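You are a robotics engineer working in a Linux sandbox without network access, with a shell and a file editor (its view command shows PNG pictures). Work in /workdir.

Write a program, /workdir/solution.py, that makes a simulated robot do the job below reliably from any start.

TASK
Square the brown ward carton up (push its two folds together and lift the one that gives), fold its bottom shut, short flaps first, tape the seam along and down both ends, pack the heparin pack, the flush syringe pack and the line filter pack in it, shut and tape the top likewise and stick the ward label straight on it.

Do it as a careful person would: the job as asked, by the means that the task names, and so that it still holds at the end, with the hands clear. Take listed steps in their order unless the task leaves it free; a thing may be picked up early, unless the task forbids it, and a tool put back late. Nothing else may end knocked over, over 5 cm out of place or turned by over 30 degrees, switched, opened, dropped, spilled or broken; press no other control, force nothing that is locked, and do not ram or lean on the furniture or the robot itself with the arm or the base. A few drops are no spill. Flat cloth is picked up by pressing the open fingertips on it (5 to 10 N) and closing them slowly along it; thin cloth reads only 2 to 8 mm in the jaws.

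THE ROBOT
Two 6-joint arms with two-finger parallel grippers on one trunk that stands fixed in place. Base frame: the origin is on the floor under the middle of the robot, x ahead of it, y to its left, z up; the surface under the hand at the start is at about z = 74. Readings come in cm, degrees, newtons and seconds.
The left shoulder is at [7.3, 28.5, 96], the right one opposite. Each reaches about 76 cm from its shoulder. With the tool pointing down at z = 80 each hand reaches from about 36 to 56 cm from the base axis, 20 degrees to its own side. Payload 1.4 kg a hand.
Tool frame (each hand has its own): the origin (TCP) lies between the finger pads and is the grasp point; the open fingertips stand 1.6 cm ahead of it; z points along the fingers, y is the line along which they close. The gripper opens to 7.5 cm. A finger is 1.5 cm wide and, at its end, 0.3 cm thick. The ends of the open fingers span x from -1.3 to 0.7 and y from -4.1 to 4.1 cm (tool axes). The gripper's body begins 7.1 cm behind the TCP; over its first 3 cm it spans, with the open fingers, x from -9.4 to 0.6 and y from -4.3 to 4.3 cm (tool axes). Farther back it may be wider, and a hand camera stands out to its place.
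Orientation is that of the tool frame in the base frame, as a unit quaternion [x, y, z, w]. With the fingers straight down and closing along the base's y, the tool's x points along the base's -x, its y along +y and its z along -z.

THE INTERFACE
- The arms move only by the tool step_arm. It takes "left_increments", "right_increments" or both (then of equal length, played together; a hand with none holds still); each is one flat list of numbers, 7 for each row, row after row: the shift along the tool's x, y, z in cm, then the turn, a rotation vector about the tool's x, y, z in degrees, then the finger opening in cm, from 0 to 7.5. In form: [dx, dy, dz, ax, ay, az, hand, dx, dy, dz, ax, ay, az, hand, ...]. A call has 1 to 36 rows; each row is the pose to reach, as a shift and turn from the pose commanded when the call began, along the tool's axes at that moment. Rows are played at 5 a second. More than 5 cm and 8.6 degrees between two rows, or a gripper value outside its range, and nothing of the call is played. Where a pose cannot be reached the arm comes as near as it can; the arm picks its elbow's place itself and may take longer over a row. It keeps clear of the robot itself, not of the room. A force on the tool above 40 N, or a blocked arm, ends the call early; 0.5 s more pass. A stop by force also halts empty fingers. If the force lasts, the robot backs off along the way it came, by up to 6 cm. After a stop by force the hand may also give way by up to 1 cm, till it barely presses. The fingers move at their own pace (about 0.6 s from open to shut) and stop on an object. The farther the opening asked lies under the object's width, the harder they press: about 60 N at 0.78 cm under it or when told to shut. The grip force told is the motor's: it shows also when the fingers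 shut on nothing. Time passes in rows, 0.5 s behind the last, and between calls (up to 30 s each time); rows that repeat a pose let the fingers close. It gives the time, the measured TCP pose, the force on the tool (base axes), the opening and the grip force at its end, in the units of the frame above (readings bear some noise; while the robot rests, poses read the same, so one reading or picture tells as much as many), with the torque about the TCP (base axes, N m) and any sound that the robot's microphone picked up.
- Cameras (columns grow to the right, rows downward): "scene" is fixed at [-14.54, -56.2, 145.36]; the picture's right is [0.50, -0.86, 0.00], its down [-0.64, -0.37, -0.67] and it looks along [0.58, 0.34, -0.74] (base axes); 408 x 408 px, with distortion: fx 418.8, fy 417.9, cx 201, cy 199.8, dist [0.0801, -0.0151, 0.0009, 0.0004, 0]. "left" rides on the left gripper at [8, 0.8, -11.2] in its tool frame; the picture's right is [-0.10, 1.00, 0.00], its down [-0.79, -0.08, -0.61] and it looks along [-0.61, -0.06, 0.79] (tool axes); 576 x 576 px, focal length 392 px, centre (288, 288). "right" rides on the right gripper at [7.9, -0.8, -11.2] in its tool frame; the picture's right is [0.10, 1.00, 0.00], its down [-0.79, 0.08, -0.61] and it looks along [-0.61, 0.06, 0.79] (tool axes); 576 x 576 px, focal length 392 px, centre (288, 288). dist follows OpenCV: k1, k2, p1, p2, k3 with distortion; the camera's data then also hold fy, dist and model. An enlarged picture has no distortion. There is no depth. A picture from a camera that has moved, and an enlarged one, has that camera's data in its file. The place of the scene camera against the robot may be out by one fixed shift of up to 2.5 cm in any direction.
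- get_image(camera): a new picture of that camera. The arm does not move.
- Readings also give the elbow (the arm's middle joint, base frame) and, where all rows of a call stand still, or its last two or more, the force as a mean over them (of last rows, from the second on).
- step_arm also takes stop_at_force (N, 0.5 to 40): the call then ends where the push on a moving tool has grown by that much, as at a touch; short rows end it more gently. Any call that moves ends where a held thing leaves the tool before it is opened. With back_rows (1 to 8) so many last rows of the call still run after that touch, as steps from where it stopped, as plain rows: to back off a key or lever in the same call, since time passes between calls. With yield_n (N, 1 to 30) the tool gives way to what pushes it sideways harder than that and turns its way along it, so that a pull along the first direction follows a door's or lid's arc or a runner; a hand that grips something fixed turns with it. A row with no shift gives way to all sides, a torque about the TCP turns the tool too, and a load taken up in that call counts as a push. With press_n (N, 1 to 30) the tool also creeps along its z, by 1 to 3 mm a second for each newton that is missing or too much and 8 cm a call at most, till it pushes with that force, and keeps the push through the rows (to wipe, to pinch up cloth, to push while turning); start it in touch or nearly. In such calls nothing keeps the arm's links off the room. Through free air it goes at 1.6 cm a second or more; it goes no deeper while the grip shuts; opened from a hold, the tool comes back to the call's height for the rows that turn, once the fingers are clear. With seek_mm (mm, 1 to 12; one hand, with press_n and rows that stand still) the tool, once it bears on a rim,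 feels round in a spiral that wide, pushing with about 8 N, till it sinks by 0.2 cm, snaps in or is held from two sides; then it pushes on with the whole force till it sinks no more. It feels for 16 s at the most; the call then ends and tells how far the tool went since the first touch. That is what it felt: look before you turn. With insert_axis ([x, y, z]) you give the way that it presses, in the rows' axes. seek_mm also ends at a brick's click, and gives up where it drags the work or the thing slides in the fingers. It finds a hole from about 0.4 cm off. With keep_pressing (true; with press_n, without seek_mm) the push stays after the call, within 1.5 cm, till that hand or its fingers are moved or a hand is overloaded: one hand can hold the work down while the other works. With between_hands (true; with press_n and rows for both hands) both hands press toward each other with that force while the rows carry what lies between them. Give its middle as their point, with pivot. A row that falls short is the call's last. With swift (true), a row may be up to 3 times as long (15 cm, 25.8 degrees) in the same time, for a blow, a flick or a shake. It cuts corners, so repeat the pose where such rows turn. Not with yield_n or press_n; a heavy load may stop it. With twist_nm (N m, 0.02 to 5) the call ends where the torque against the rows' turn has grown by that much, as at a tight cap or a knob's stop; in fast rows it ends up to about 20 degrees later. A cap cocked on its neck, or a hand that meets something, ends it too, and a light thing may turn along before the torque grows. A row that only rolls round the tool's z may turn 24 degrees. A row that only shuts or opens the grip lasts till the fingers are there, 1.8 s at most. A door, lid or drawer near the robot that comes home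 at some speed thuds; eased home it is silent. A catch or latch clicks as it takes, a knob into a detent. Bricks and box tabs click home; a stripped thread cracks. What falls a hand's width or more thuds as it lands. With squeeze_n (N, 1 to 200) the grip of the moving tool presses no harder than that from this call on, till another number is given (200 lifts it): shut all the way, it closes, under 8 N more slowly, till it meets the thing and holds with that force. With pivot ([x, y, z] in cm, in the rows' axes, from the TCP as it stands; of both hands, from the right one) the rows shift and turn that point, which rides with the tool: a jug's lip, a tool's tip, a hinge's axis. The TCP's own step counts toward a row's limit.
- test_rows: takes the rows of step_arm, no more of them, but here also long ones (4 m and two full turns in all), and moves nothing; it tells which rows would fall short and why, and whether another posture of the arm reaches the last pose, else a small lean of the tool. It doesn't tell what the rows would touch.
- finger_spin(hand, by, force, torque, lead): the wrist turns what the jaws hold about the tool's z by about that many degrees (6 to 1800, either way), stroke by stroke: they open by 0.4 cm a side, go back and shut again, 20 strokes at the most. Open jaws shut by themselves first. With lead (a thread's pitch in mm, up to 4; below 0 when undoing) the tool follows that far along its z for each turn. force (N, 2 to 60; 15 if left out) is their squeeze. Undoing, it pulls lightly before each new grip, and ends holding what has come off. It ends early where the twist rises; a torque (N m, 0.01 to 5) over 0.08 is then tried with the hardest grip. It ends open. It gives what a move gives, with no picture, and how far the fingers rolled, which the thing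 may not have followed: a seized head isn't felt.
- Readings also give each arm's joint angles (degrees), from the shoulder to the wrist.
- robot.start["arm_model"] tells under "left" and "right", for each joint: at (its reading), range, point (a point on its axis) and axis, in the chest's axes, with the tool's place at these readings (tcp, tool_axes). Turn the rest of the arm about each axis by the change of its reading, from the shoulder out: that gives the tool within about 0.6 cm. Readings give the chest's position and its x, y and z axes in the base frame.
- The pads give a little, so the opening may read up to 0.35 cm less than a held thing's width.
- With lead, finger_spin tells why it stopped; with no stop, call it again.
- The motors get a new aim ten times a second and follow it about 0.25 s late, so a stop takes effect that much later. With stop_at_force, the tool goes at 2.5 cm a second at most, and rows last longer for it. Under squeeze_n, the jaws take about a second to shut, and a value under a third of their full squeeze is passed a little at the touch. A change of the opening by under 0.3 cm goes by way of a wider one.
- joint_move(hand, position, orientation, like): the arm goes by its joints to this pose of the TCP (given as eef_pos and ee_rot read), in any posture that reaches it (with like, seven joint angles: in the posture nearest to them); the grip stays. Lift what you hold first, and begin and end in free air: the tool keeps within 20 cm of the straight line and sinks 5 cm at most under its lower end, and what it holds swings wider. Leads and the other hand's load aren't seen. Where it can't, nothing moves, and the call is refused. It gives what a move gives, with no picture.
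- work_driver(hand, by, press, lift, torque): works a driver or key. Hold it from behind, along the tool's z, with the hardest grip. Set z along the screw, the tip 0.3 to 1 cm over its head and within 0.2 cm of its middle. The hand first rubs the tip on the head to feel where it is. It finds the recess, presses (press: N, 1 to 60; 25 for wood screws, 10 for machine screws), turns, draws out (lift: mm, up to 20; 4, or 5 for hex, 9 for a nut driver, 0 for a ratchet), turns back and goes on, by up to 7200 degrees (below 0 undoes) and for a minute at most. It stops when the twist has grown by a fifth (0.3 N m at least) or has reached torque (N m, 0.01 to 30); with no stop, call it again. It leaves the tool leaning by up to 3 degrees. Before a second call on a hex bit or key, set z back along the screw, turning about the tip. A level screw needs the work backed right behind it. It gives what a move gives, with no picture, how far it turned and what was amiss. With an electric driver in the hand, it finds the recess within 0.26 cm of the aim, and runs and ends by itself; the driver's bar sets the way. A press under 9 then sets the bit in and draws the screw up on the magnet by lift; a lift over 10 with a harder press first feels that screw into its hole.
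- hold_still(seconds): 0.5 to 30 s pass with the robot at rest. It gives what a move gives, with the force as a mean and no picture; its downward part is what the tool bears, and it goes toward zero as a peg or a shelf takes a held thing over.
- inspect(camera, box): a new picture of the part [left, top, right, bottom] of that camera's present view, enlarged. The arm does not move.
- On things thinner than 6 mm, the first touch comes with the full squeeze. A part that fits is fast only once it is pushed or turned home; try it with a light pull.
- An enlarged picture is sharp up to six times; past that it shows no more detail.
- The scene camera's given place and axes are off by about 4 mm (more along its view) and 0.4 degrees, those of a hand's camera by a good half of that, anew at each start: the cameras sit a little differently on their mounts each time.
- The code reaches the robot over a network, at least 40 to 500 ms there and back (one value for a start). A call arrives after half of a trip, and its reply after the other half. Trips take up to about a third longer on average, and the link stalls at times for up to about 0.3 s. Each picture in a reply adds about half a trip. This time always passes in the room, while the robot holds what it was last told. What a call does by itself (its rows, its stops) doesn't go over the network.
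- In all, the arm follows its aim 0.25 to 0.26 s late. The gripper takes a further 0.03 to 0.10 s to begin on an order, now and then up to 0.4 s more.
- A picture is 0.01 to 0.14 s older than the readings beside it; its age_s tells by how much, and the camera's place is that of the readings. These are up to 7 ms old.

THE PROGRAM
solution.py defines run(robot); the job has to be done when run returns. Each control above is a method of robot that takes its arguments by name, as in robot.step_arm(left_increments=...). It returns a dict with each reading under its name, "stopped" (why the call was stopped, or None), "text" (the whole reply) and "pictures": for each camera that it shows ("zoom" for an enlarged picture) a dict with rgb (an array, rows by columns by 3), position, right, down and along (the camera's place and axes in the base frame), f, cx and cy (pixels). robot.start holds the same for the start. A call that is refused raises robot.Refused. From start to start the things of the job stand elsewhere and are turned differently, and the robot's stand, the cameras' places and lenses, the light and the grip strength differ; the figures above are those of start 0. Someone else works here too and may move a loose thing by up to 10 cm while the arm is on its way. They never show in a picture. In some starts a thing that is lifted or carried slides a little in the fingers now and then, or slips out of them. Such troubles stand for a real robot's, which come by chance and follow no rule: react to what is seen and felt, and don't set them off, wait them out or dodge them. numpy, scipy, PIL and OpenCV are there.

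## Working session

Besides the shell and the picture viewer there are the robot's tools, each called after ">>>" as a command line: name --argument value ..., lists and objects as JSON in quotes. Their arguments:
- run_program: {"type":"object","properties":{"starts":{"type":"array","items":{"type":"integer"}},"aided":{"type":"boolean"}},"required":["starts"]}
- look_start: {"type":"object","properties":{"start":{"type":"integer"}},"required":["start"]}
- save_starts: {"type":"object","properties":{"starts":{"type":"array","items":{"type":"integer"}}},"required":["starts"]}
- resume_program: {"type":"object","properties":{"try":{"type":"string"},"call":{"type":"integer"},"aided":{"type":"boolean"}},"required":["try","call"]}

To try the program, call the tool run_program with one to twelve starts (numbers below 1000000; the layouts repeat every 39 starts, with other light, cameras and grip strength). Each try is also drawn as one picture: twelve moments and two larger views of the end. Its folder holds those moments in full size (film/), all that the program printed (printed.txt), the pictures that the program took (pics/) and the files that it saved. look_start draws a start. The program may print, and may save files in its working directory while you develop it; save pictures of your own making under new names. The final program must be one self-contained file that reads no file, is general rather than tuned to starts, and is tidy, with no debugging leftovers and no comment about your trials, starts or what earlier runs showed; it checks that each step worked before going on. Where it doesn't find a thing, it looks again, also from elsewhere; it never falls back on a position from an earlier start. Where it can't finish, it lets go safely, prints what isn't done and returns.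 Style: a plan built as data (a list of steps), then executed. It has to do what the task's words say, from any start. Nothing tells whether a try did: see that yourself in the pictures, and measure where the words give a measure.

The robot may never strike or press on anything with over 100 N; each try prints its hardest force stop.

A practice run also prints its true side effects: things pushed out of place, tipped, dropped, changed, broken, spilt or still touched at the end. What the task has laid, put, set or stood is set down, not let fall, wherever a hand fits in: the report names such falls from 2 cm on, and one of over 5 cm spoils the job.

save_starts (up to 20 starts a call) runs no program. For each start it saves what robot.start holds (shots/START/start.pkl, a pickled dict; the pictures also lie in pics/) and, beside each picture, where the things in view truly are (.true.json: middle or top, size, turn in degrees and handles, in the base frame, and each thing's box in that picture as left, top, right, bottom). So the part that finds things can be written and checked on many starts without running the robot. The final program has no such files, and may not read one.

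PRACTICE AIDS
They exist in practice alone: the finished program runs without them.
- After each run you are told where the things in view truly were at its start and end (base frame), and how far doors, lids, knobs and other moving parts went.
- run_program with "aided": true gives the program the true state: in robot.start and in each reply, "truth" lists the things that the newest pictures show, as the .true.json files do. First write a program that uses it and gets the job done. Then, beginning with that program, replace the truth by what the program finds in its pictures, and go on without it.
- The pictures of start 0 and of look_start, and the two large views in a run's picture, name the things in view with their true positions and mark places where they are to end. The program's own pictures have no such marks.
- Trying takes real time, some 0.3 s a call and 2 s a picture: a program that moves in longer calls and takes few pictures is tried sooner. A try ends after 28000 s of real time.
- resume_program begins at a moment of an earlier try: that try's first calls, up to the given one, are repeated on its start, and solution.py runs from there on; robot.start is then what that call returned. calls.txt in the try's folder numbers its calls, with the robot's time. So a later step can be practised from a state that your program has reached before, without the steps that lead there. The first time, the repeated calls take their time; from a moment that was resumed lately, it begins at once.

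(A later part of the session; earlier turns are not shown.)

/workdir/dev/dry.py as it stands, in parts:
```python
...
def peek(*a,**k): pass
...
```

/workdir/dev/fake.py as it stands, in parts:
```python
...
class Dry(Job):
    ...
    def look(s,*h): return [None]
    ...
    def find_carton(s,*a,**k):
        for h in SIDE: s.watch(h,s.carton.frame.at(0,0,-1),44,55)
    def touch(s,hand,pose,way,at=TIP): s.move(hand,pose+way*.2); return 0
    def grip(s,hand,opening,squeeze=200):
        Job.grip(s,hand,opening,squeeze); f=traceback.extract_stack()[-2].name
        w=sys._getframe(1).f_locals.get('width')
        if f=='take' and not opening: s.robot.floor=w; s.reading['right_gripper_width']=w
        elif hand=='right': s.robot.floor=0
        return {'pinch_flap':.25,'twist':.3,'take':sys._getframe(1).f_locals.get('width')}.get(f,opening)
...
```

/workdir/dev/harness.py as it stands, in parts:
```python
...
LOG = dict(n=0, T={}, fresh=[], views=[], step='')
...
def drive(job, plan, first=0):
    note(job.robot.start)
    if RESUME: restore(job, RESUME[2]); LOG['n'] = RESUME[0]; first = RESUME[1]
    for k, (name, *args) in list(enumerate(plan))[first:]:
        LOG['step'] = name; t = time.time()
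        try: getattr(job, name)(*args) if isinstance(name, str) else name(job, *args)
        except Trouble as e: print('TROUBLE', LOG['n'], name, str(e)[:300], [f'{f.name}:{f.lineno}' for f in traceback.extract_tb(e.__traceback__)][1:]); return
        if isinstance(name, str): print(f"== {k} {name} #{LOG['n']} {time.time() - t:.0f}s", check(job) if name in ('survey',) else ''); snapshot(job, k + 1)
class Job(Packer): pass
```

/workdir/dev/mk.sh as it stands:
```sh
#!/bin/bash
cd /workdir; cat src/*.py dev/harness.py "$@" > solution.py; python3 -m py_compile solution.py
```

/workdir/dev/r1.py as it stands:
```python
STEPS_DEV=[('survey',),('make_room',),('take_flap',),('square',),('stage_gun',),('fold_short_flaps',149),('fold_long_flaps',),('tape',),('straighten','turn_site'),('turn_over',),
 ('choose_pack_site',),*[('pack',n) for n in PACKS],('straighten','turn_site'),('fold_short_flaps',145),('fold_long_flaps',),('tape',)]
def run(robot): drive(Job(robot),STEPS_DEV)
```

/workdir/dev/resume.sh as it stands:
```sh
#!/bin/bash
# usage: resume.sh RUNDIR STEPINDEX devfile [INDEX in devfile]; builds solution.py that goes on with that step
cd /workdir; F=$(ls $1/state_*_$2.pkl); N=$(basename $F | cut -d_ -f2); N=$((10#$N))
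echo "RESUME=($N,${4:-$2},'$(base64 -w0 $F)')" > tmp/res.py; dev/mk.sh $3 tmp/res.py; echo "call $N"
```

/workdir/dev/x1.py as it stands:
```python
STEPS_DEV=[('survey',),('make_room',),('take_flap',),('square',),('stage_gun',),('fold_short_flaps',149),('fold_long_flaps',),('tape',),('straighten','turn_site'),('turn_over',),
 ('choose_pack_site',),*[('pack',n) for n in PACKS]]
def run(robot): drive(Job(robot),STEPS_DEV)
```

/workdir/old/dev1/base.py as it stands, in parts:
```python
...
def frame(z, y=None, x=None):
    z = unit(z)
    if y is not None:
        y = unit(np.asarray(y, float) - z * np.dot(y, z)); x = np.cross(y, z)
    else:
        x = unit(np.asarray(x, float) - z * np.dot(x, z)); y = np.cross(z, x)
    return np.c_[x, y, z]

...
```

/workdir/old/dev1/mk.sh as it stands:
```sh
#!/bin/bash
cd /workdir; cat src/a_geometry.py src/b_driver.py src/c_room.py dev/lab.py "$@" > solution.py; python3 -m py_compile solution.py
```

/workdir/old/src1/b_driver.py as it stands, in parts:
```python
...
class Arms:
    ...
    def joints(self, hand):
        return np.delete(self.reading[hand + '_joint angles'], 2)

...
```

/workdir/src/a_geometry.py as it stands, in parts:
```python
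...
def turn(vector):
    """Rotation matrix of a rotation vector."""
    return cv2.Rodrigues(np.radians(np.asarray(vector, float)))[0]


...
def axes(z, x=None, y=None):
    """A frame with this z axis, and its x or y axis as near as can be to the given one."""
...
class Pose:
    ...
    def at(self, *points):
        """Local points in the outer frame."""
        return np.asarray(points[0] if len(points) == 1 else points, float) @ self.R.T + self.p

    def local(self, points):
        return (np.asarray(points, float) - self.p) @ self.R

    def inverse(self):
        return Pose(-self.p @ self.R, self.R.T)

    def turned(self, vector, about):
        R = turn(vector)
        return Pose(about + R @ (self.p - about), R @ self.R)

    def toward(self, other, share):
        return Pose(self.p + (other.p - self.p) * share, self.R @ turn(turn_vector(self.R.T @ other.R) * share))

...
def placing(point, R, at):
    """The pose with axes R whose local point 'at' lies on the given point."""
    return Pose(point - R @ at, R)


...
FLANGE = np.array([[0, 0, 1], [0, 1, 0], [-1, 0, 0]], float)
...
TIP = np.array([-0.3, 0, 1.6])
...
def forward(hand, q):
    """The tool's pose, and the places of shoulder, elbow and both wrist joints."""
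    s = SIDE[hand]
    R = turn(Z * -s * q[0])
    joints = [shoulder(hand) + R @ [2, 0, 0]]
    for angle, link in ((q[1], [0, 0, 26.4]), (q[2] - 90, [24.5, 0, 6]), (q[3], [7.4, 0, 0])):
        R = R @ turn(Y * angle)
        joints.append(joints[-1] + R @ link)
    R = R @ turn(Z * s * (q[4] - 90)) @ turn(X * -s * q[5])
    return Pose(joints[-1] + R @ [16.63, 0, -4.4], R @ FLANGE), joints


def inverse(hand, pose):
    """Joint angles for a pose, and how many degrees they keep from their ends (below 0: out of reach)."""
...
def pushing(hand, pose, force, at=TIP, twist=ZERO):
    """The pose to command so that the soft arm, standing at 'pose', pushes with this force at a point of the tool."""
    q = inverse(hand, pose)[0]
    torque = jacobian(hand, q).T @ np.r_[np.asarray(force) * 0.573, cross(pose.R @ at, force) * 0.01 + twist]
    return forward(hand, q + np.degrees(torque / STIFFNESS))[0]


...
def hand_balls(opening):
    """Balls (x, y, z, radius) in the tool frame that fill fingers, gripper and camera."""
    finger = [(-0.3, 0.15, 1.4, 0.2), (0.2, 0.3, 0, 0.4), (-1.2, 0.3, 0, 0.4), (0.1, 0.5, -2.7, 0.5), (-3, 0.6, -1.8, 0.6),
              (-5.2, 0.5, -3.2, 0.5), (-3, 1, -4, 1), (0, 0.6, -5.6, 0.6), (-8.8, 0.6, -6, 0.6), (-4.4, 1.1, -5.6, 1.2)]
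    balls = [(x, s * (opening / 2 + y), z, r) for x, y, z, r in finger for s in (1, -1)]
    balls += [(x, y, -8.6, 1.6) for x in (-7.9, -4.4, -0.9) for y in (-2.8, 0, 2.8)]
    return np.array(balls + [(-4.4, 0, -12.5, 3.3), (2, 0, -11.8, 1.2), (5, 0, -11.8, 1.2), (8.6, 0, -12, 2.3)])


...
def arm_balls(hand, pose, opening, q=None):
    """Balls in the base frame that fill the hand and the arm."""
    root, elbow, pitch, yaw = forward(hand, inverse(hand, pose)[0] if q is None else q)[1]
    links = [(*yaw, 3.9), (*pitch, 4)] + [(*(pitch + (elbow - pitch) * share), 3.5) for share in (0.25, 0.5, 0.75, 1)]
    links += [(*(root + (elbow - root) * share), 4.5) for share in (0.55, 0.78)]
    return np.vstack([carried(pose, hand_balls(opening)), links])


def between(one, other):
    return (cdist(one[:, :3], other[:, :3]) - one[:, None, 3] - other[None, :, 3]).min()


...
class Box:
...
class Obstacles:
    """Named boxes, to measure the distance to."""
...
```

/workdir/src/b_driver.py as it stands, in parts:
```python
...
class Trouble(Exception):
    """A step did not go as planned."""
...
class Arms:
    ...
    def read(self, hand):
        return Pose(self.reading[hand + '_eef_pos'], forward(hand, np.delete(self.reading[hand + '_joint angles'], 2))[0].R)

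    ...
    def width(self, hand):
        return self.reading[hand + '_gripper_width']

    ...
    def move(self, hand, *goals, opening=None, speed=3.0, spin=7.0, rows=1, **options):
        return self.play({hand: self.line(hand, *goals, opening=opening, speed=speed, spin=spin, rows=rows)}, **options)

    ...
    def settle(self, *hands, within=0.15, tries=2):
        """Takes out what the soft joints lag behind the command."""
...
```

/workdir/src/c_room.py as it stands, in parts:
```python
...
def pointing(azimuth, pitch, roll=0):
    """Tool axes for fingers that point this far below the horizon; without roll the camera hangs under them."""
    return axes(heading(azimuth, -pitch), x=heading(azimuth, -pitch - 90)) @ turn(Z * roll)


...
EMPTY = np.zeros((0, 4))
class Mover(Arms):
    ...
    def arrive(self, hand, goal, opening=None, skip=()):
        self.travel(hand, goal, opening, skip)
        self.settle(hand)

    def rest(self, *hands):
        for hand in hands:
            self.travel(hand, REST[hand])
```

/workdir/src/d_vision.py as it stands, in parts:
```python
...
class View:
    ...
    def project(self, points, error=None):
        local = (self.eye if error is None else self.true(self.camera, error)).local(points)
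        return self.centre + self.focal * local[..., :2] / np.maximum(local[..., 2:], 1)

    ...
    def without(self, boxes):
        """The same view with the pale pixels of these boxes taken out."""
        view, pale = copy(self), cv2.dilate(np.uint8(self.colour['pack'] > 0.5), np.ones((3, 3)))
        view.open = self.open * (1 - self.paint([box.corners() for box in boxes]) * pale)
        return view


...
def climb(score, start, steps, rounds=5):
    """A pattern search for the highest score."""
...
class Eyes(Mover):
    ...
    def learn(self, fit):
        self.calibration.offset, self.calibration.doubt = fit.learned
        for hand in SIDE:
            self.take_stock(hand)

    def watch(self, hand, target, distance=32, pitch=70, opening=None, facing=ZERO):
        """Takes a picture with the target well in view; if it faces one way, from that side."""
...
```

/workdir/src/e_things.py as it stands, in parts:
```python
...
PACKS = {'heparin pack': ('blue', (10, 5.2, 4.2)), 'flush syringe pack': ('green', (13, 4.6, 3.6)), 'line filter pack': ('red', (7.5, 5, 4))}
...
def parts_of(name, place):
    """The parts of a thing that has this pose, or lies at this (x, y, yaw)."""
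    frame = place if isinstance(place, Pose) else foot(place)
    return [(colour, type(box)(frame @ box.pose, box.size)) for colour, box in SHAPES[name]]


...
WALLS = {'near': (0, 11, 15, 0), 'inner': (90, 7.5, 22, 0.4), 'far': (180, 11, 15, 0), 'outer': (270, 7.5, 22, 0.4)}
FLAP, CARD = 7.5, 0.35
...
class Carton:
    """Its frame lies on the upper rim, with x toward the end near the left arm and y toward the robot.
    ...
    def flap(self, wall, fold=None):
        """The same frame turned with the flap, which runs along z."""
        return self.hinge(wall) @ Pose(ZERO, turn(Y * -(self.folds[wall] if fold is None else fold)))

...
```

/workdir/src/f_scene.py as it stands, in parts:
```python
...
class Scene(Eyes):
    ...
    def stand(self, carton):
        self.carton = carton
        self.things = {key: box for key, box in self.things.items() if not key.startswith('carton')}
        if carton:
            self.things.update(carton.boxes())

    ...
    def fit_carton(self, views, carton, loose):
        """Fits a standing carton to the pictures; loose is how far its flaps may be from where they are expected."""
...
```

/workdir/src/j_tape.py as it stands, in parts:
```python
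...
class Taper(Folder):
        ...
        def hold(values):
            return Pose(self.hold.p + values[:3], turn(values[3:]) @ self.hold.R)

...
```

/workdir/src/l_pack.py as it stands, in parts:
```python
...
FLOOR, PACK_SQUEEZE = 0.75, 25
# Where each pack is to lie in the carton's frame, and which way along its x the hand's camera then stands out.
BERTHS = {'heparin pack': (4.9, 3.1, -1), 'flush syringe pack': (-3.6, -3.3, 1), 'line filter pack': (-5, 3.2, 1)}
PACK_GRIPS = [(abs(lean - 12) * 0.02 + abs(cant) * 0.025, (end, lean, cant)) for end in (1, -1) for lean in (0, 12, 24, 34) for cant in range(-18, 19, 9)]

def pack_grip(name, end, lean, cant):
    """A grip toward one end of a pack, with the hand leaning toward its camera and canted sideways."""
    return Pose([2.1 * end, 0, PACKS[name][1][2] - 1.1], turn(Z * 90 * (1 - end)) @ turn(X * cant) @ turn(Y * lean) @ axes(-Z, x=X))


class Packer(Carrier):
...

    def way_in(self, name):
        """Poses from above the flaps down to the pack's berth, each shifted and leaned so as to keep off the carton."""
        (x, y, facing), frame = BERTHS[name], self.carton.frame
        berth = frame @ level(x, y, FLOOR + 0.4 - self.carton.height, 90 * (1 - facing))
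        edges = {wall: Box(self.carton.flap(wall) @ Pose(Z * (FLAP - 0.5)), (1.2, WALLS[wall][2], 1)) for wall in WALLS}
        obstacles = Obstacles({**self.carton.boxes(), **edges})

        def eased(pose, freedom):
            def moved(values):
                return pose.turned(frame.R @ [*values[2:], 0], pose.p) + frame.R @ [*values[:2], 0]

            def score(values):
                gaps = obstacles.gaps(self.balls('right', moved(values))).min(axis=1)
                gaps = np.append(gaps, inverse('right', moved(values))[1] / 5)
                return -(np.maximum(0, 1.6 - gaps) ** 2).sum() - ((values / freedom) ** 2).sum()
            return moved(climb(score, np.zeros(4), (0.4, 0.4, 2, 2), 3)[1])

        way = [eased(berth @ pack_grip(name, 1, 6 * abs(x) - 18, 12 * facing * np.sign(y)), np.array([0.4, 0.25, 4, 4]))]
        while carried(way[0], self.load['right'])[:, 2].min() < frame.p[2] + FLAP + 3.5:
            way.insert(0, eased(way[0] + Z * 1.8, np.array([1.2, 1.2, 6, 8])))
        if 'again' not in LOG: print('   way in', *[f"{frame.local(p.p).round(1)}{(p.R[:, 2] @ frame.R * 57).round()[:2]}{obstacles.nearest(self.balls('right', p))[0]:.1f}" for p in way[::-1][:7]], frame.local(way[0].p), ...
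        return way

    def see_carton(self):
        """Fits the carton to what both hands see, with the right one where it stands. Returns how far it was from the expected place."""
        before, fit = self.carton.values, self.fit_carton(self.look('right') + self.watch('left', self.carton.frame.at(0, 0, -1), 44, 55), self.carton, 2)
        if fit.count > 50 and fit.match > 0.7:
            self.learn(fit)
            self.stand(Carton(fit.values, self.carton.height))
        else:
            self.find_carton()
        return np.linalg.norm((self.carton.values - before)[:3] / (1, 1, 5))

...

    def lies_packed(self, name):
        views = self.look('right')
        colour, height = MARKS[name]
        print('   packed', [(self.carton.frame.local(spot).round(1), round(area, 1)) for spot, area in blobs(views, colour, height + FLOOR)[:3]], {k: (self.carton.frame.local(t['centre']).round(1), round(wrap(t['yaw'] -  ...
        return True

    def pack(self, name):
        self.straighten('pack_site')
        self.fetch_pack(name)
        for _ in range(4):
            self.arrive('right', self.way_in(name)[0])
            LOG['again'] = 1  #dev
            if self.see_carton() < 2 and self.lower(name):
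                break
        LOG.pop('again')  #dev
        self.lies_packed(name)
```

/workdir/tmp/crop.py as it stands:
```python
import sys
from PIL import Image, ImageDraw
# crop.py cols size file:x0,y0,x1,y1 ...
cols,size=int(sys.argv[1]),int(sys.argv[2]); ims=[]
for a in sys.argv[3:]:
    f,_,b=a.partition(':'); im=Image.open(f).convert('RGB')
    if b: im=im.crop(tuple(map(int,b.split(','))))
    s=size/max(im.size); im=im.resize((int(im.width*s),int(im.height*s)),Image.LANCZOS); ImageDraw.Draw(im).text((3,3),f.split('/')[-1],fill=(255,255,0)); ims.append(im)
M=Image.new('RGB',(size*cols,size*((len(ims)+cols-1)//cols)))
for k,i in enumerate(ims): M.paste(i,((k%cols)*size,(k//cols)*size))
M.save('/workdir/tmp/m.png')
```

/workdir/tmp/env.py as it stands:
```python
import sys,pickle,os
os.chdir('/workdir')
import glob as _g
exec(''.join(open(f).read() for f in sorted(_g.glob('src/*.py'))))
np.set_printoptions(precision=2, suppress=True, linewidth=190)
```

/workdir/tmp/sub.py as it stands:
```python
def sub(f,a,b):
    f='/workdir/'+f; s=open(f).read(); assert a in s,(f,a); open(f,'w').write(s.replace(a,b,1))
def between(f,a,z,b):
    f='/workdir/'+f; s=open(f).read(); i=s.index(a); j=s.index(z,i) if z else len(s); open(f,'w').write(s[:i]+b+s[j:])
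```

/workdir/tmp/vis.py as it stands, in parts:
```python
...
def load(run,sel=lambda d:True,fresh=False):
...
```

>>> run_program --starts '[22]' --aided true

```text
start 22: the program ran to its end; ended at 10 s after 6 calls; force stops 0; side effects: none; picture: runs/080_start22/film.png
truly, at the start (base frame, cm): brown ward carton middle [51.3, -27.7, 74.2], turned -133.0 degrees; heparin pack middle [60.4, -4.8, 76.1], turned -135.0 degrees; brown ward carton inside top [47.9, -24.5, 81.8], turned -133.0 degrees; flush syringe pack middle [67.6, -9.9, 75.8], turned -116.0 degrees; line filter pack middle [73.7, -28.7, 76.0], turned 63.0 degrees; ward label middle [79.2, -13.8, 81.5], turned -128.0 degrees; brown ward carton back bottom flap middle [34.4, -32.4, 75.1], turned to 0.0 degrees (shut 90.0, open 0.0); brown ward carton back wall middle [41.1, -38.7, 75.1], turned to 178.0 degrees (shut 90.0, open 0.0); brown ward carton front bottom flap middle [44.6, -21.5, 74.2], turned to 0.0 degrees (shut 90.0, open 0.0); brown ward carton left bottom flap middle [47.3, -19.2, 74.8], turned to 0.0 degrees (shut 90.0, open 0.0); red tape gun middle [26.2, -54.9, 76.9], turned -41.0 degrees; brown ward carton back top flap middle [47.7, -44.9, 75.1], turned to 0.0 degrees (shut 90.0, open 0.0); brown ward carton left wall middle [53.7, -25.2, 74.8], turned to 2.0 degrees (shut 90.0, open 0.0); brown ward carton front top flap middle [58.0, -34.0, 74.2], turned to 0.0 degrees (shut 90.0, open 0.0); brown ward carton left top flap middle [60.1, -31.1, 74.8], turned to 0.0 degrees (shut 90.0, open 0.0)
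truly, at the end (base frame, cm): brown ward carton middle [51.3, -27.7, 74.2], turned -133.0 degrees; heparin pack middle [60.4, -4.8, 76.1], turned -135.0 degrees; brown ward carton inside top [47.9, -24.5, 81.8], turned -133.0 degrees; flush syringe pack middle [67.6, -9.9, 75.8], turned -116.0 degrees; line filter pack middle [73.7, -28.7, 76.0], turned 63.0 degrees; ward label middle [79.2, -13.8, 81.5], turned -128.0 degrees; brown ward carton back bottom flap middle [34.4, -32.4, 75.1], turned to 0.0 degrees (shut 90.0, open 0.0); brown ward carton back wall middle [41.1, -38.7, 75.1], turned to 178.0 degrees (shut 90.0, open 0.0); brown ward carton front bottom flap middle [44.6, -21.5, 74.2], turned to 0.0 degrees (shut 90.0, open 0.0); brown ward carton left bottom flap middle [47.3, -19.2, 74.8], turned to 0.0 degrees (shut 90.0, open 0.0); brown ward carton left wall middle [53.7, -25.2, 74.8], turned to 2.0 degrees (shut 90.0, open 0.0); brown ward carton back top flap middle [47.7, -44.9, 75.1], turned to 0.0 degrees (shut 90.0, open 0.0); brown ward carton front top flap middle [58.0, -34.0, 74.2], turned to 0.0 degrees (shut 90.0, open 0.0); brown ward carton left top flap middle [60.1, -31.1, 74.8], turned to 0.0 degrees (shut 90.0, open 0.0); red tape gun middle [26.2, -54.9, 76.9], turned -41.0 degrees; carton leaflet middle [67.0, -64.3, 87.3], turned -129.0 degrees
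truly, parts that move: brown ward carton back bottom flap turns from 90 (shut) to 0 (open) degrees: 0 at the start, 0 to 0 on the way, 0 at the end; brown ward carton back wall turns from 90 (shut) to 0 (open) degrees: 178 at the start, 178 to 178 on the way, 178 at the end; brown ward carton front bottom flap turns from 90 (shut) to 0 (open) degrees: 0 at the start, 0 to 0 on the way, 0 at the end; brown ward carton left bottom flap turns from 90 (shut) to 0 (open) degrees: 0 at the start, 0 to 0 on the way, 0 at the end; brown ward carton back top flap turns from 90 (shut) to 0 (open) degrees: 0 at the start, 0 to 0 on the way, 0 at the end; brown ward carton left wall turns from 90 (shut) to 0 (open) degrees: 2 at the start, 2 to 2 on the way, 2 at the end; brown ward carton front top flap turns from 90 (shut) to 0 (open) degrees: 0 at the start, 0 to 0 on the way, 0 at the end; brown ward carton left top flap turns from 90 (shut) to 0 (open) degrees: 0 at the start, 0 to 0 on the way, 0 at the end
```

```bash
cd /workdir; cat > tmp/t.py <<'EOF'
exec(open('/workdir/tmp/vis.py').read())
V=load('runs/080_start22'); ims=[]
for v in V:
    im=np.clip(cv2.resize(v.rgb,None,fx=2,fy=2,interpolation=cv2.INTER_CUBIC).astype(float)*1.8,0,255).astype(np.uint8)
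    for b in v.rec['other']:
        L=v.eye.local(b[:3]); p=v.project(b[:3])*2
        cv2.circle(im,(int(p[0]),int(p[1])),int(2*392*b[3]/L[2]),(255,0,0),1,cv2.LINE_AA)
    print(v.eye.local(v.rec['other'][-8,:3]))
    ims.append(im[:640,250:900])
Image.fromarray(np.hstack(ims)).save('tmp/m.png')
EOF
python3 tmp/t.py
```

```text
[ 4.41 -5.68 33.26]
[-0.86 -5.99 36.31]
```

View /workdir/tmp/m.png

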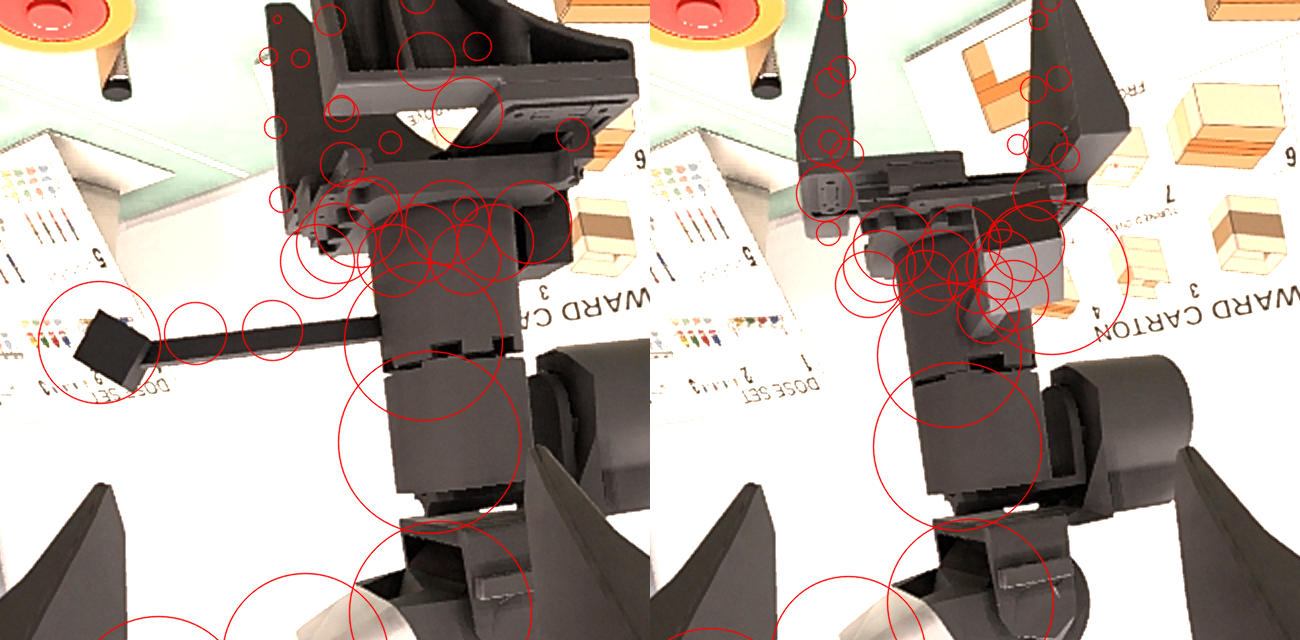

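```bash
cd /workdir; cat > tmp/e1.py <<'EOF'
from sub import *
sub('src/a_geometry.py','''and the places of shoulder, elbow and both wrist joints."""''','''and the places of shoulder, elbow, both wrist joints and the motor that stands out from the second."""''')
sub('src/a_geometry.py','''R @ FLANGE), joints
''','''R @ FLANGE), joints + [motor]
''')
sub('src/a_geometry.py','''    R = R @ turn(Z * s * (q[4] - 90))''','''    motor, R = joints[-1] + R[:, 2] * 7, R @ turn(Z * s * (q[4] - 90))''')
sub('src/a_geometry.py','''root, elbow, pitch, yaw = forward''','''root, elbow, pitch, yaw, motor = forward''')
sub('src/a_geometry.py','''links = [(*yaw, 3.9), (*pitch, 4)] +''','''links = [(*motor, 3.3), (*(motor + yaw) / 2, 3.2), (*yaw, 3.9), (*pitch, 4)] +''')
sub('src/a_geometry.py','''(8.6, 0, -12, 2.3)''','''(8.7, 0, -12, 2)''')
sub('src/l_pack.py',"""{'heparin pack': (4.9, 3.1, -1), 'flush syringe pack': (-3.6, -3.3, 1), 'line filter pack': (-5, 3.2, 1)}""","""{'heparin pack': (4.9, -3.6, -1), 'flush syringe pack': (-3.6, 2.5, 1), 'line filter pack': (-5, -3.7, 1)}""")
sub('src/l_pack.py',"PACKS[name][1][2] - 1.1]","PACKS[name][1][2] - 0.7]")
sub('src/l_pack.py',"pack_grip(name, 1, 6 * abs(x) - 18, 12 * facing * np.sign(y)), np.array([0.4, 0.25, 4, 4]))]","pack_grip(name, 1, 6 * abs(x) - 17, facing * (2 * y - 7)), np.array([0.4, 0.25, 0.3, 4, 4]))]")
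sub('src/l_pack.py',"np.array([1.2, 1.2, 6, 8])","np.array([1.2, 1.2, 0.1, 6, 8])")
sub('src/l_pack.py',"pose.turned(frame.R @ [*values[2:], 0], pose.p) + frame.R @ [*values[:2], 0]","pose.turned(frame.R @ [*values[3:], 0], pose.p) + frame.R @ values[:3]")
sub('src/l_pack.py',"climb(score, np.zeros(4), (0.4, 0.4, 2, 2), 3)","climb(score, np.zeros(5), (0.4, 0.4, 0.4, 2, 2), 3)")
between('src/l_pack.py',"    def see_carton","    def lies_packed",'''    def see_carton(self, name):
        """Fits the carton to what both hands see, the right one from over it. Returns how far it was from the expected place."""
        before, held = self.carton.values, parts_of(name, self.pose('right') @ self.hold.inverse())[0][1]
        views = self.look('right') + self.watch('left', self.carton.frame.at(0, 0, -1), 44, 55)
        fit = self.fit_carton([view.without([Box(held.pose, held.size + 3)]) for view in views], self.carton, 2)
        if fit.count > 50 and fit.match > 0.65:
            self.learn(fit)
            self.stand(Carton(fit.values, self.carton.height))
        else:
            self.find_carton()
        return np.linalg.norm((self.carton.values - before)[:3] / (1, 1, 5))

    def lower(self, name):
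        """Takes the pack down into the carton step by step and lets it go there. False, if the hand was held up on the way."""
        way = self.way_in(name)
        self.arrive('right', way[0])
        for k, pose in enumerate(way):
            # In a light grip the pack turns flat as it meets the floor.
            self.move('right', pose, speed=0.7, squeeze_n=PACK_SQUEEZE if k < len(way) - 4 else 6)
            print(' ', self.carton.frame.R.T @ (self.pose('right').p - pose.p), end='')  #dev
            if self.pose('right').p[2] > pose.p[2] + 0.9:
                break
        down = self.pose('right').p[2] < way[-1].p[2] + 1.3
        peek(self, 'lowered', self.width('right'), cams=('right',))  #dev
        if down:
            self.move('right', way[-1], opening=self.width('right') + 1, rows=4)
            self.load['right'] = EMPTY
        self.move('right', *way[k::-1], speed=2, squeeze_n=PACK_SQUEEZE)
        return down

''')
sub('src/l_pack.py',"""self.see_carton() < 2 and self.lower(name):
                break
""","""self.see_carton(name) < 2 and self.lower(name):
                break
            raise Trouble('x')  #dev
""")
EOF
PYTHONPATH=tmp python3 tmp/e1.py; dev/mk.sh dev/r1.py;  FROM=10 TO=14 python3 dev/dry.py -v 2 | sed 's/np.float64//g' | grep  'way in' | cut -c1-330;  dev/resume.sh runs/074_start22 12 dev/x1.py 10
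```

```text
   way in [ 2.7 -3.5 -6.1][ 14. -15.]0.2 [ 2.8 -2.7 -4.3][ 16. -16.]-0.2 [ 2.7 -2.5 -2.5][ 12. -16.]0.1 [ 1.2 -2.4 -0.7][  7. -14.]0.5 [ 0.8 -2.2  1.1][  9. -15.]1.3 [ 0.8 -2.1  2.9][  9. -15.]1.5 [ 0.8 -2.1  4.7][  9. -15.]1.7 [ 0.8  -2.   15.55] 19
   way in [-1.5  2.4 -6.7][-6. -0.]0.3 [-1.3  1.5 -4.9][-2. -0.]0.3 [-0.2  1.3 -3.1][ 2. -0.]0.7 [ 0.4  1.2 -1.3][0. 1.]1.2 [0.5 1.  0.5][-0.  1.]1.5 [0.5 0.9 2.3][-0.  1.]1.6 [0.5 0.9 4.1][-0.  1.]1.8 [ 0.5   0.9  16.75] 6
   way in [-2.8 -3.6 -6.4][-14. -15.]0.2 [-3.1 -2.9 -4.6][-18. -16.]-0.1 [-3.7 -2.7 -2.8][-24. -17.]-0.4 [-4.1 -2.6 -1. ][-29. -18.]-0.6 [-4.3 -2.3  0.8][-20. -13.]0.6 [-3.7 -2.1  2.6][-19. -14.]1.3 [-3.5 -2.1  4.4][-19. -14.]1.5 [-3.1  -2.1  13.45] 32
call 276
```

```bash
cd /workdir; cat > tmp/e1.py <<'EOF'
from sub import *
between('src/l_pack.py',"        edges = {wall","\n        def eased",'''        around = {wall: Box(self.carton.flap(wall) @ Pose([9.8, 0, FLAP - 10]), (20, 60, 20)) for wall in WALLS}
        edges = {wall + ' edge': Box(self.carton.flap(wall) @ Pose(Z * (FLAP - 0.5)), (1.2, 60, 1)) for wall in WALLS}
        obstacles = Obstacles({**around, **edges})
''')
EOF
PYTHONPATH=tmp python3 tmp/e1.py; dev/mk.sh dev/r1.py;  FROM=10 TO=14 python3 dev/dry.py -v 2 | sed 's/np.float64//g' | grep  'way in' | cut -c1-330;  dev/resume.sh runs/074_start22 12 dev/x1.py 10
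```

```text
   way in [ 2.7 -3.5 -6.2][ 12. -14.]0.2 [ 3.1 -2.8 -4.4][ 17. -15.]-0.0 [ 3.4 -2.5 -2.6][ 19. -16.]-0.1 [ 3.5 -2.3 -0.8][ 15. -17.]-0.2 [ 2.5 -2.1  1. ][ 15. -13.]0.6 [ 2.4 -2.   2.8][ 15. -14.]1.5 [ 2.3 -2.   4.6][ 15. -14.]1.6 [ 2.   -2.   15.45] 19
   way in [-1.5  2.4 -6.7][-5. -1.]0.1 [-1.3  1.7 -4.9][-2. -0.]0.2 [-0.2  1.3 -3.1][2. 0.]0.7 [ 0.4  1.1 -1.3][0. 0.]1.2 [0.5 1.  0.5][-0.  1.]1.5 [0.5 0.9 2.3][-0.  1.]1.5 [0.5 0.9 4.1][-0.  1.]1.8 [ 0.5   0.9  16.75] 6
   way in [-2.8 -3.6 -6.4][-13. -15.]0.2 [-3.1 -3.  -4.6][-17. -15.]-0.1 [-3.9 -2.7 -2.8][-24. -16.]-0.3 [-4.4 -2.6 -1. ][-29. -17.]-0.4 [-4.5 -2.3  0.8][-20. -14.]0.5 [-3.8 -2.2  2.6][-20. -14.]1.2 [-3.6 -2.2  4.4][-19. -14.]1.4 [-3.1  -2.2  13.45] 33
call 276
```

```bash
cd /workdir; cat > tmp/e1.py <<'EOF'
from sub import *
between('src/l_pack.py',"# Where each pack is to lie","PACK_GRIPS =",'''# The hand's way down into the carton, in its frame: x (toward the camera), y, z, the hand's lean toward its camera and toward the robot.
OUTER_ROW = [(-0.8, -2, 15.5, 8, 14), (-0.8, -2.2, 1, 8, 14), (-2.5, -2.8, -2.8, 12, 15), (-2.8, -3.6, -6.5, 12, 15)]
INNER_ROW = [(0.5, 0, 15.5, 3, 12), (0.5, 0.8, 1, 3, 2), (-1.2, 1.6, -4.4, 5, 0), (-1.5, 2.4, -6.7, 5, 0)]
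# For each pack: that way, and to which end of the carton the camera looks out.
BERTHS = {'heparin pack': (OUTER_ROW, -1), 'flush syringe pack': (INNER_ROW, 1), 'line filter pack': (OUTER_ROW, 1)}
''')
sub('src/l_pack.py',"# For each pack: that way, and to which end of the carton the camera looks out.","# For each pack: that way, and toward which end of the carton the camera stands out.")
between('src/l_pack.py',"    def way_in","    def see_carton",'''    def way_in(self, name):
        keys, end = BERTHS[name]
        keys = [self.carton.frame @ Pose([x * end, y, z], turn(X * -cant) @ turn(Z * 90 * (1 - end)) @ turn(Y * lean) @ axes(-Z, x=X))
                for x, y, z, lean, cant in keys]
        return keys[:1] + [one.toward(two, (k + 1) / count) for one, two, count in zip(keys, keys[1:], (7, 3, 2)) for k in range(count)]

''')
sub('src/l_pack.py',"""            LOG['again'] = 1  #dev
""","")
sub('src/l_pack.py',"""        LOG.pop('again')  #dev
""","")
EOF
PYTHONPATH=tmp python3 tmp/e1.py; dev/mk.sh dev/r1.py;  FROM=10 TO=14 python3 dev/dry.py 2 | cut -c1-330;  dev/resume.sh runs/074_start22 12 dev/x1.py 10
```

```text
2 [ 41. -24. 124.] 76 4 6s 1  lower:2060 r table -1.0|lower:2067 r table -1.0
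call 276
```

>>> resume_program --try "074_start22" --call 276 --aided true

```text
start 22: the program ran to its end; ended at 893 s after 138 calls; force stops 0; side effects: flush syringe pack was let fall 3 cm into its place; picture: runs/081_start22/film.png
truly, at the start (base frame, cm): brown ward carton middle [51.3, -27.7, 74.2], turned -133.0 degrees; heparin pack middle [60.4, -4.8, 76.1], turned -135.0 degrees; brown ward carton inside top [47.9, -24.5, 81.8], turned -133.0 degrees; flush syringe pack middle [67.6, -9.9, 75.8], turned -116.0 degrees; line filter pack middle [73.7, -28.7, 76.0], turned 63.0 degrees; ward label middle [79.2, -13.8, 81.5], turned -128.0 degrees; brown ward carton back bottom flap middle [34.4, -32.4, 75.1], turned to 0.0 degrees (shut 90.0, open 0.0); brown ward carton back wall middle [41.1, -38.7, 75.1], turned to 178.0 degrees (shut 90.0, open 0.0); brown ward carton front bottom flap middle [44.6, -21.5, 74.2], turned to 0.0 degrees (shut 90.0, open 0.0); brown ward carton left bottom flap middle [47.3, -19.2, 74.8], turned to 0.0 degrees (shut 90.0, open 0.0); red tape gun middle [26.2, -54.9, 76.9], turned -41.0 degrees; brown ward carton back top flap middle [47.7, -44.9, 75.1], turned to 0.0 degrees (shut 90.0, open 0.0); brown ward carton left wall middle [53.7, -25.2, 74.8], turned to 2.0 degrees (shut 90.0, open 0.0); brown ward carton front top flap middle [58.0, -34.0, 74.2], turned to 0.0 degrees (shut 90.0, open 0.0); brown ward carton left top flap middle [60.1, -31.1, 74.8], turned to 0.0 degrees (shut 90.0, open 0.0)
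truly, at the end (base frame, cm): brown ward carton middle [47.8, -26.4, 79.5], turned -86.0 degrees; heparin pack middle [43.8, -22.9, 76.8], turned -86.0 degrees; flush syringe pack middle [38.9, -28.5, 76.8], turned 95.0 degrees; line filter pack middle [73.7, -28.7, 76.0], turned 63.0 degrees; ward label middle [79.2, -13.8, 81.5], turned -128.0 degrees; brown ward carton front top flap middle [47.8, -26.4, 88.6], turned to 0.4 degrees (shut 90.0, open 0.0); label feeder middle [81.2, -15.4, 77.7], turned -128.0 degrees; brown ward carton front bottom flap middle [44.0, -26.7, 74.2], turned to 90.0 degrees (shut 90.0, open 0.0); brown ward carton right wall middle [40.8, -38.4, 79.5], turned to 87.4 degrees (shut 90.0, open 0.0); brown ward carton right top flap middle [40.8, -38.3, 88.2], turned to 0.9 degrees (shut 90.0, open 0.0); brown ward carton right bottom flap middle [40.4, -34.6, 74.7], turned to 92.6 degrees (shut 90.0, open 0.0); brown ward carton left bottom flap middle [39.8, -19.9, 74.5], turned to 89.7 degrees (shut 90.0, open 0.0); brown ward carton left wall middle [39.4, -16.1, 79.5], turned to 87.4 degrees (shut 90.0, open 0.0); brown ward carton left top flap middle [39.4, -16.0, 88.2], turned to -0.8 degrees (shut 90.0, open 0.0); brown ward carton back wall middle [32.5, -28.0, 79.5], turned to 92.6 degrees (shut 90.0, open 0.0); brown ward carton back top flap middle [32.4, -28.0, 88.6], turned to -1.0 degrees (shut 90.0, open 0.0)
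truly, parts that move: brown ward carton back bottom flap turns from 90 (shut) to 0 (open) degrees: 0 at the start, 0 to 90.1 on the way, 90 at the end; brown ward carton back wall turns from 90 (shut) to 0 (open) degrees: 178 at the start, 92.6 to 178 on the way, 92.6 at the end; brown ward carton front bottom flap turns from 90 (shut) to 0 (open) degrees: 0 at the start, 0 to 90.2 on the way, 90 at the end; brown ward carton left bottom flap turns from 90 (shut) to 0 (open) degrees: 0 at the start, 0 to 89.9 on the way, 89.7 at the end; brown ward carton back top flap turns from 90 (shut) to 0 (open) degrees: 0 at the start, -1 to 0.9 on the way, -1 at the end; brown ward carton left wall turns from 90 (shut) to 0 (open) degrees: 2 at the start, 2 to 87.4 on the way, 87.4 at the end; brown ward carton front top flap turns from 90 (shut) to 0 (open) degrees: 0 at the start, 0 to 0.4 on the way, 0.4 at the end; brown ward carton left top flap turns from 90 (shut) to 0 (open) degrees: 0 at the start, -0.8 to 0 on the way, -0.8 at the end
fbf=90 lbf=90 lw=87 rbf=93 rw=87')
   slide heparin pack right [60.53 -5.35] [60.53 -2.35] 0 room 1.8
   touch 0.2 -0.09   touch 0.6 -0.03   grip heparin pack [60.88 -2.26 46.14] -1 24 18 1.7
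   take heparin pack 0.47
   carton [ 39.6 -27.9  94.5   4.3  -0.9  -0.8   2.3   2.8] 123 0.67 ('miss', array([-0.2, -0.3,  0.2]), 'bbf=90 fbf=90 lbf=90 lw=87 rw=87')
  [ 0.07  0.03 -0.02]  [ 0.05 -0.01  0.05]  [0.09 0.06 0.11]  [0.08 0.06 0.03]  [0.1  0.07 0.11]  [0.18 0.11 0.08]  [0.16 0.11 0.07]  [0.19 0.09 0.13]  [-0.    0.09  0.03]  [-0.04  0.2   0.05]  [ 0.01  0.22 -0.03]  [0.08 0.19 0.02]  [0.06 0.12 0.14]#327 lowered 5.41 l[39.0, -16.3, 79.5] r[40.4, -38.6, 79.5] b[32.1, -28.3, 79.5] [47.4, -26.6, 79.5] -86.0 90 bbf=90 btf=1 fbf=90 lbf=90 ltf=-1 lw=87 rbf=93 rw=87
   packed [(array([ 9. , -4.1, -6.5]), np.float64(2.3)), (array([ 4.3, -1.5, -6.5]), np.float64(0.9)), (array([ 9.1, -1.4, -6.5]), np.float64(0.2))] {'heparin pack': (array([ 4.6, -4.3, -8. ]), -1, 0)}
== 11 pack #330 98s 
   grip flush syringe pack [ 68.25 -10.17  63.55] -1 34 18 1.8
   take flush syringe pack 0.44
   carton [ 39.9 -28.   93.1   5.   -1.8   3.7   2.2   1.5] 164 0.9 ('miss', array([-0.1, -0.6, -0.5]), 'bbf=90 fbf=90 lbf=90 lw=87 rw=87')
  [ 0.02  0.06 -0.  ]  [0.09 0.09 0.1 ]  [0.09 0.12 0.05]  [0.14 0.11 0.15]  [0.14 0.21 0.1 ]  [0.05 0.17 0.14]  [0.03 0.14 0.15]  [0.11 0.18 0.08]  [0.28 0.21 0.16]  [0.24 0.18 0.16]  [ 0.39 -0.08  0.51]  [ 0.57 -0.47  0.76]  [ 0.87 -0.55  1.21]#363 lowered 4.56 l[39.3, -16.2, 79.5] r[40.7, -38.5, 79.5] b[32.3, -28.1, 79.5] [47.6, -26.5, 79.5] -86.0 90 bbf=90 btf=1 fbf=90 lbf=90 ltf=-1 lw=87 rbf=93 rtf=1 rw=87
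   packed [(array([-8.1,  0.6, -7.1]), np.float64(4.0)), (array([-2.1, -1.4, -7.1]), np.float64(0.3))] {'flush syringe pack': (array([-0.5,  1.1, -8. ]), 2, 2)}
== 12 pack #366 57s 
   slide line filter pack right [ 73.1  -29.14] [ 70.1  -29.14] 0 room 4.3
   touch 0.2 -0.2   touch 0.6 -0.15   slide line filter pack right [ 74.76 -29.39] [ 70.26 -29.39] 0 room 1.7
   touch 0.2 -0.17   touch 0.6 -0.13   slide line filter pack right [ 74.76 -29.4 ] [ 70.26 -29.4 ] 0 room 1.7
   touch 0.2 -0.16   touch 0.6 -0.12   slide line filter pack right [ 74.78 -29.26] [ 70.28 -29.26] 0 room 1.7
   touch 0.2 -0.2   touch 0.6 -0.12   slide line filter pack right [ 74.72 -29.31] [ 70.22 -29.31] 0 room 1.8
   touch 0.2 -0.17   touch 0.6 -0.1TROUBLE 414 pack the line filter pack does not slide where it should ['pack:2080', 'fetch_pack:2025', 'shift_until:1301']
```

```bash
cd /workdir; ls runs/081_start22/pics | grep png | tr '\n' ' '; cat > tmp/t.py <<'EOF'
exec(open('/workdir/tmp/vis.py').read())
V=load('runs/081_start22',lambda d:d['n']>366)
for v in V[:4]: print(v.rec['n'],v.tool.p,v.tool.R[:,2],v.tool.R[:,0],v.camera.p)
EOF
python3 tmp/t.py; F=$(ls runs/081_start22/pics/*right.png | sed -n '9,14p'); python3 tmp/crop.py 3 400 $F
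```

```text
329_right.png 334_scene.png 336_left.png 338_right.png 343_right.png 350_right.png 353_right.png 362_right.png 364_left.png 381_right.png 385_right.png 389_right.png 398_right.png 402_left.png 419_right.png 422_right.png 427_right.png 435_right.png 438_right.png 444_right.png 447_right.png 453_right.png 456_right.png 462_right.png 466_right.png 472_right.png 371 [ 69.5  -29.18  83.69] [ 0.74  0.01 -0.67] [-0.67 -0.01 -0.74] [ 55.44 -30.18  85.22]
378 [ 66.79 -29.12  83.52] [ 0.73  0.01 -0.68] [-0.68 -0.01 -0.73] [ 52.77 -30.1   85.31]
381 [ 71.05 -29.45  83.76] [ 0.74  0.01 -0.67] [-0.67 -0.   -0.74] [ 56.94 -30.31  85.36]
387 [ 66.41 -29.5   83.44] [ 0.74  0.01 -0.68] [-0.68 -0.   -0.74] [ 52.34 -30.42  85.06]
```

View /workdir/tmp/m.png

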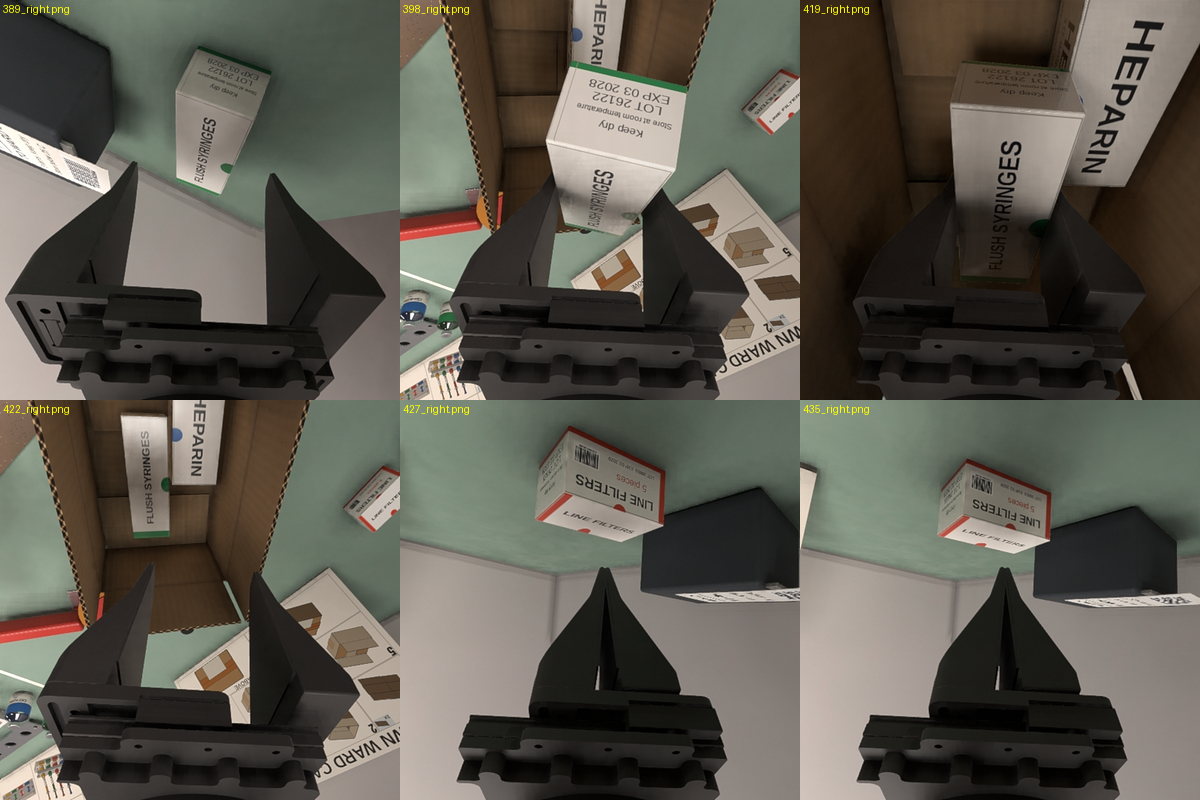

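```bash
cd /workdir; cat > tmp/e1.py <<'EOF'
from sub import *
sub('src/l_pack.py',"[(0.5, 0, 15.5, 3, 12), (0.5, 0.8, 1, 3, 2), (-1.2, 1.6, -4.4, 5, 0), (-1.5, 2.4, -6.7, 5, 0)]","[(-0.8, 0, 15.5, 8, 12), (-0.8, 0.8, 1, 8, 2), (-2.5, 1.7, -2.8, 12, 0), (-2.8, 2.4, -6.9, 12, 0)]")
sub('src/l_pack.py',"    return Pose([2.1 * end, 0, PACKS[name][1][2] - 0.7], turn","    length, _, height = PACKS[name][1]\n    return Pose([min(2.1, 7.5 - length / 2) * end, 0, height - 0.7], turn")
between('src/l_pack.py',"        for k, pose in enumerate(way):","    def lies_packed",'''        for k, pose in enumerate(way):
            # In a light grip the pack turns flat as it meets the floor.
            landing = k >= len(way) - 3
            self.move('right', pose, speed=0.7, squeeze_n=5 if landing else PACK_SQUEEZE)
            print(' ', self.carton.frame.R.T @ (self.pose('right').p - pose.p), end='')  #dev
            if self.pose('right').p[2] > pose.p[2] + 0.9 + landing:
                self.move('right', *way[k::-1], speed=2, squeeze_n=PACK_SQUEEZE)
                return False
        peek(self, 'lowered', self.width('right'), self.reading['right_finger_force'], cams=('right',))  #dev
        self.grip('right', PACKS[name][1][1] + 1.2)
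        print('   opened', self.width('right'))  #dev
        self.load['right'] = EMPTY
        self.move('right', way[-1] @ Pose(Z * -2.5), *way[-3::-1], speed=2)
        return True

''')
EOF
PYTHONPATH=tmp python3 tmp/e1.py; cat > dev/x2.py <<'EOF'
def tests(j):
    n='line filter pack'; j.rest('left')
    for pitch,op,force in ((42,0,7),(42,0,14),(42,1.5,7),(54,0,7),(32,0,7)):
        peek(j,'before'); c=np.array(LOG['T'][n]['centre']); top=c+Z*2
        P=placing(top,pointing(0,pitch),TIP)
        j.arrive('right',P+Z*5,op); j.move('right',P+Z*1.8); j.settle('right',tries=1)
        sink=j.touch('right',P+Z*.8,-Z)-.8; print()
        for k in range(4):
            j.move('right',pushing('right',P-Z*sink-X*.7*k,(-X*.35*(k>0)-Z)*force),speed=1.2,rows=2)
            print('  ',k,j.pose('right').at(TIP)-top,j.reading['right_ft_force'],end='')
        j.move('right',P+Z*4-X*2); peek(j,'after'); print(pitch,op,force,'moved',np.array(LOG['T'][n]['centre'])-c)
def run(robot): drive(Job(robot),[(tests,)])
EOF
dev/resume.sh runs/081_start22 12 dev/x2.py 0
```

```text
call 330
```

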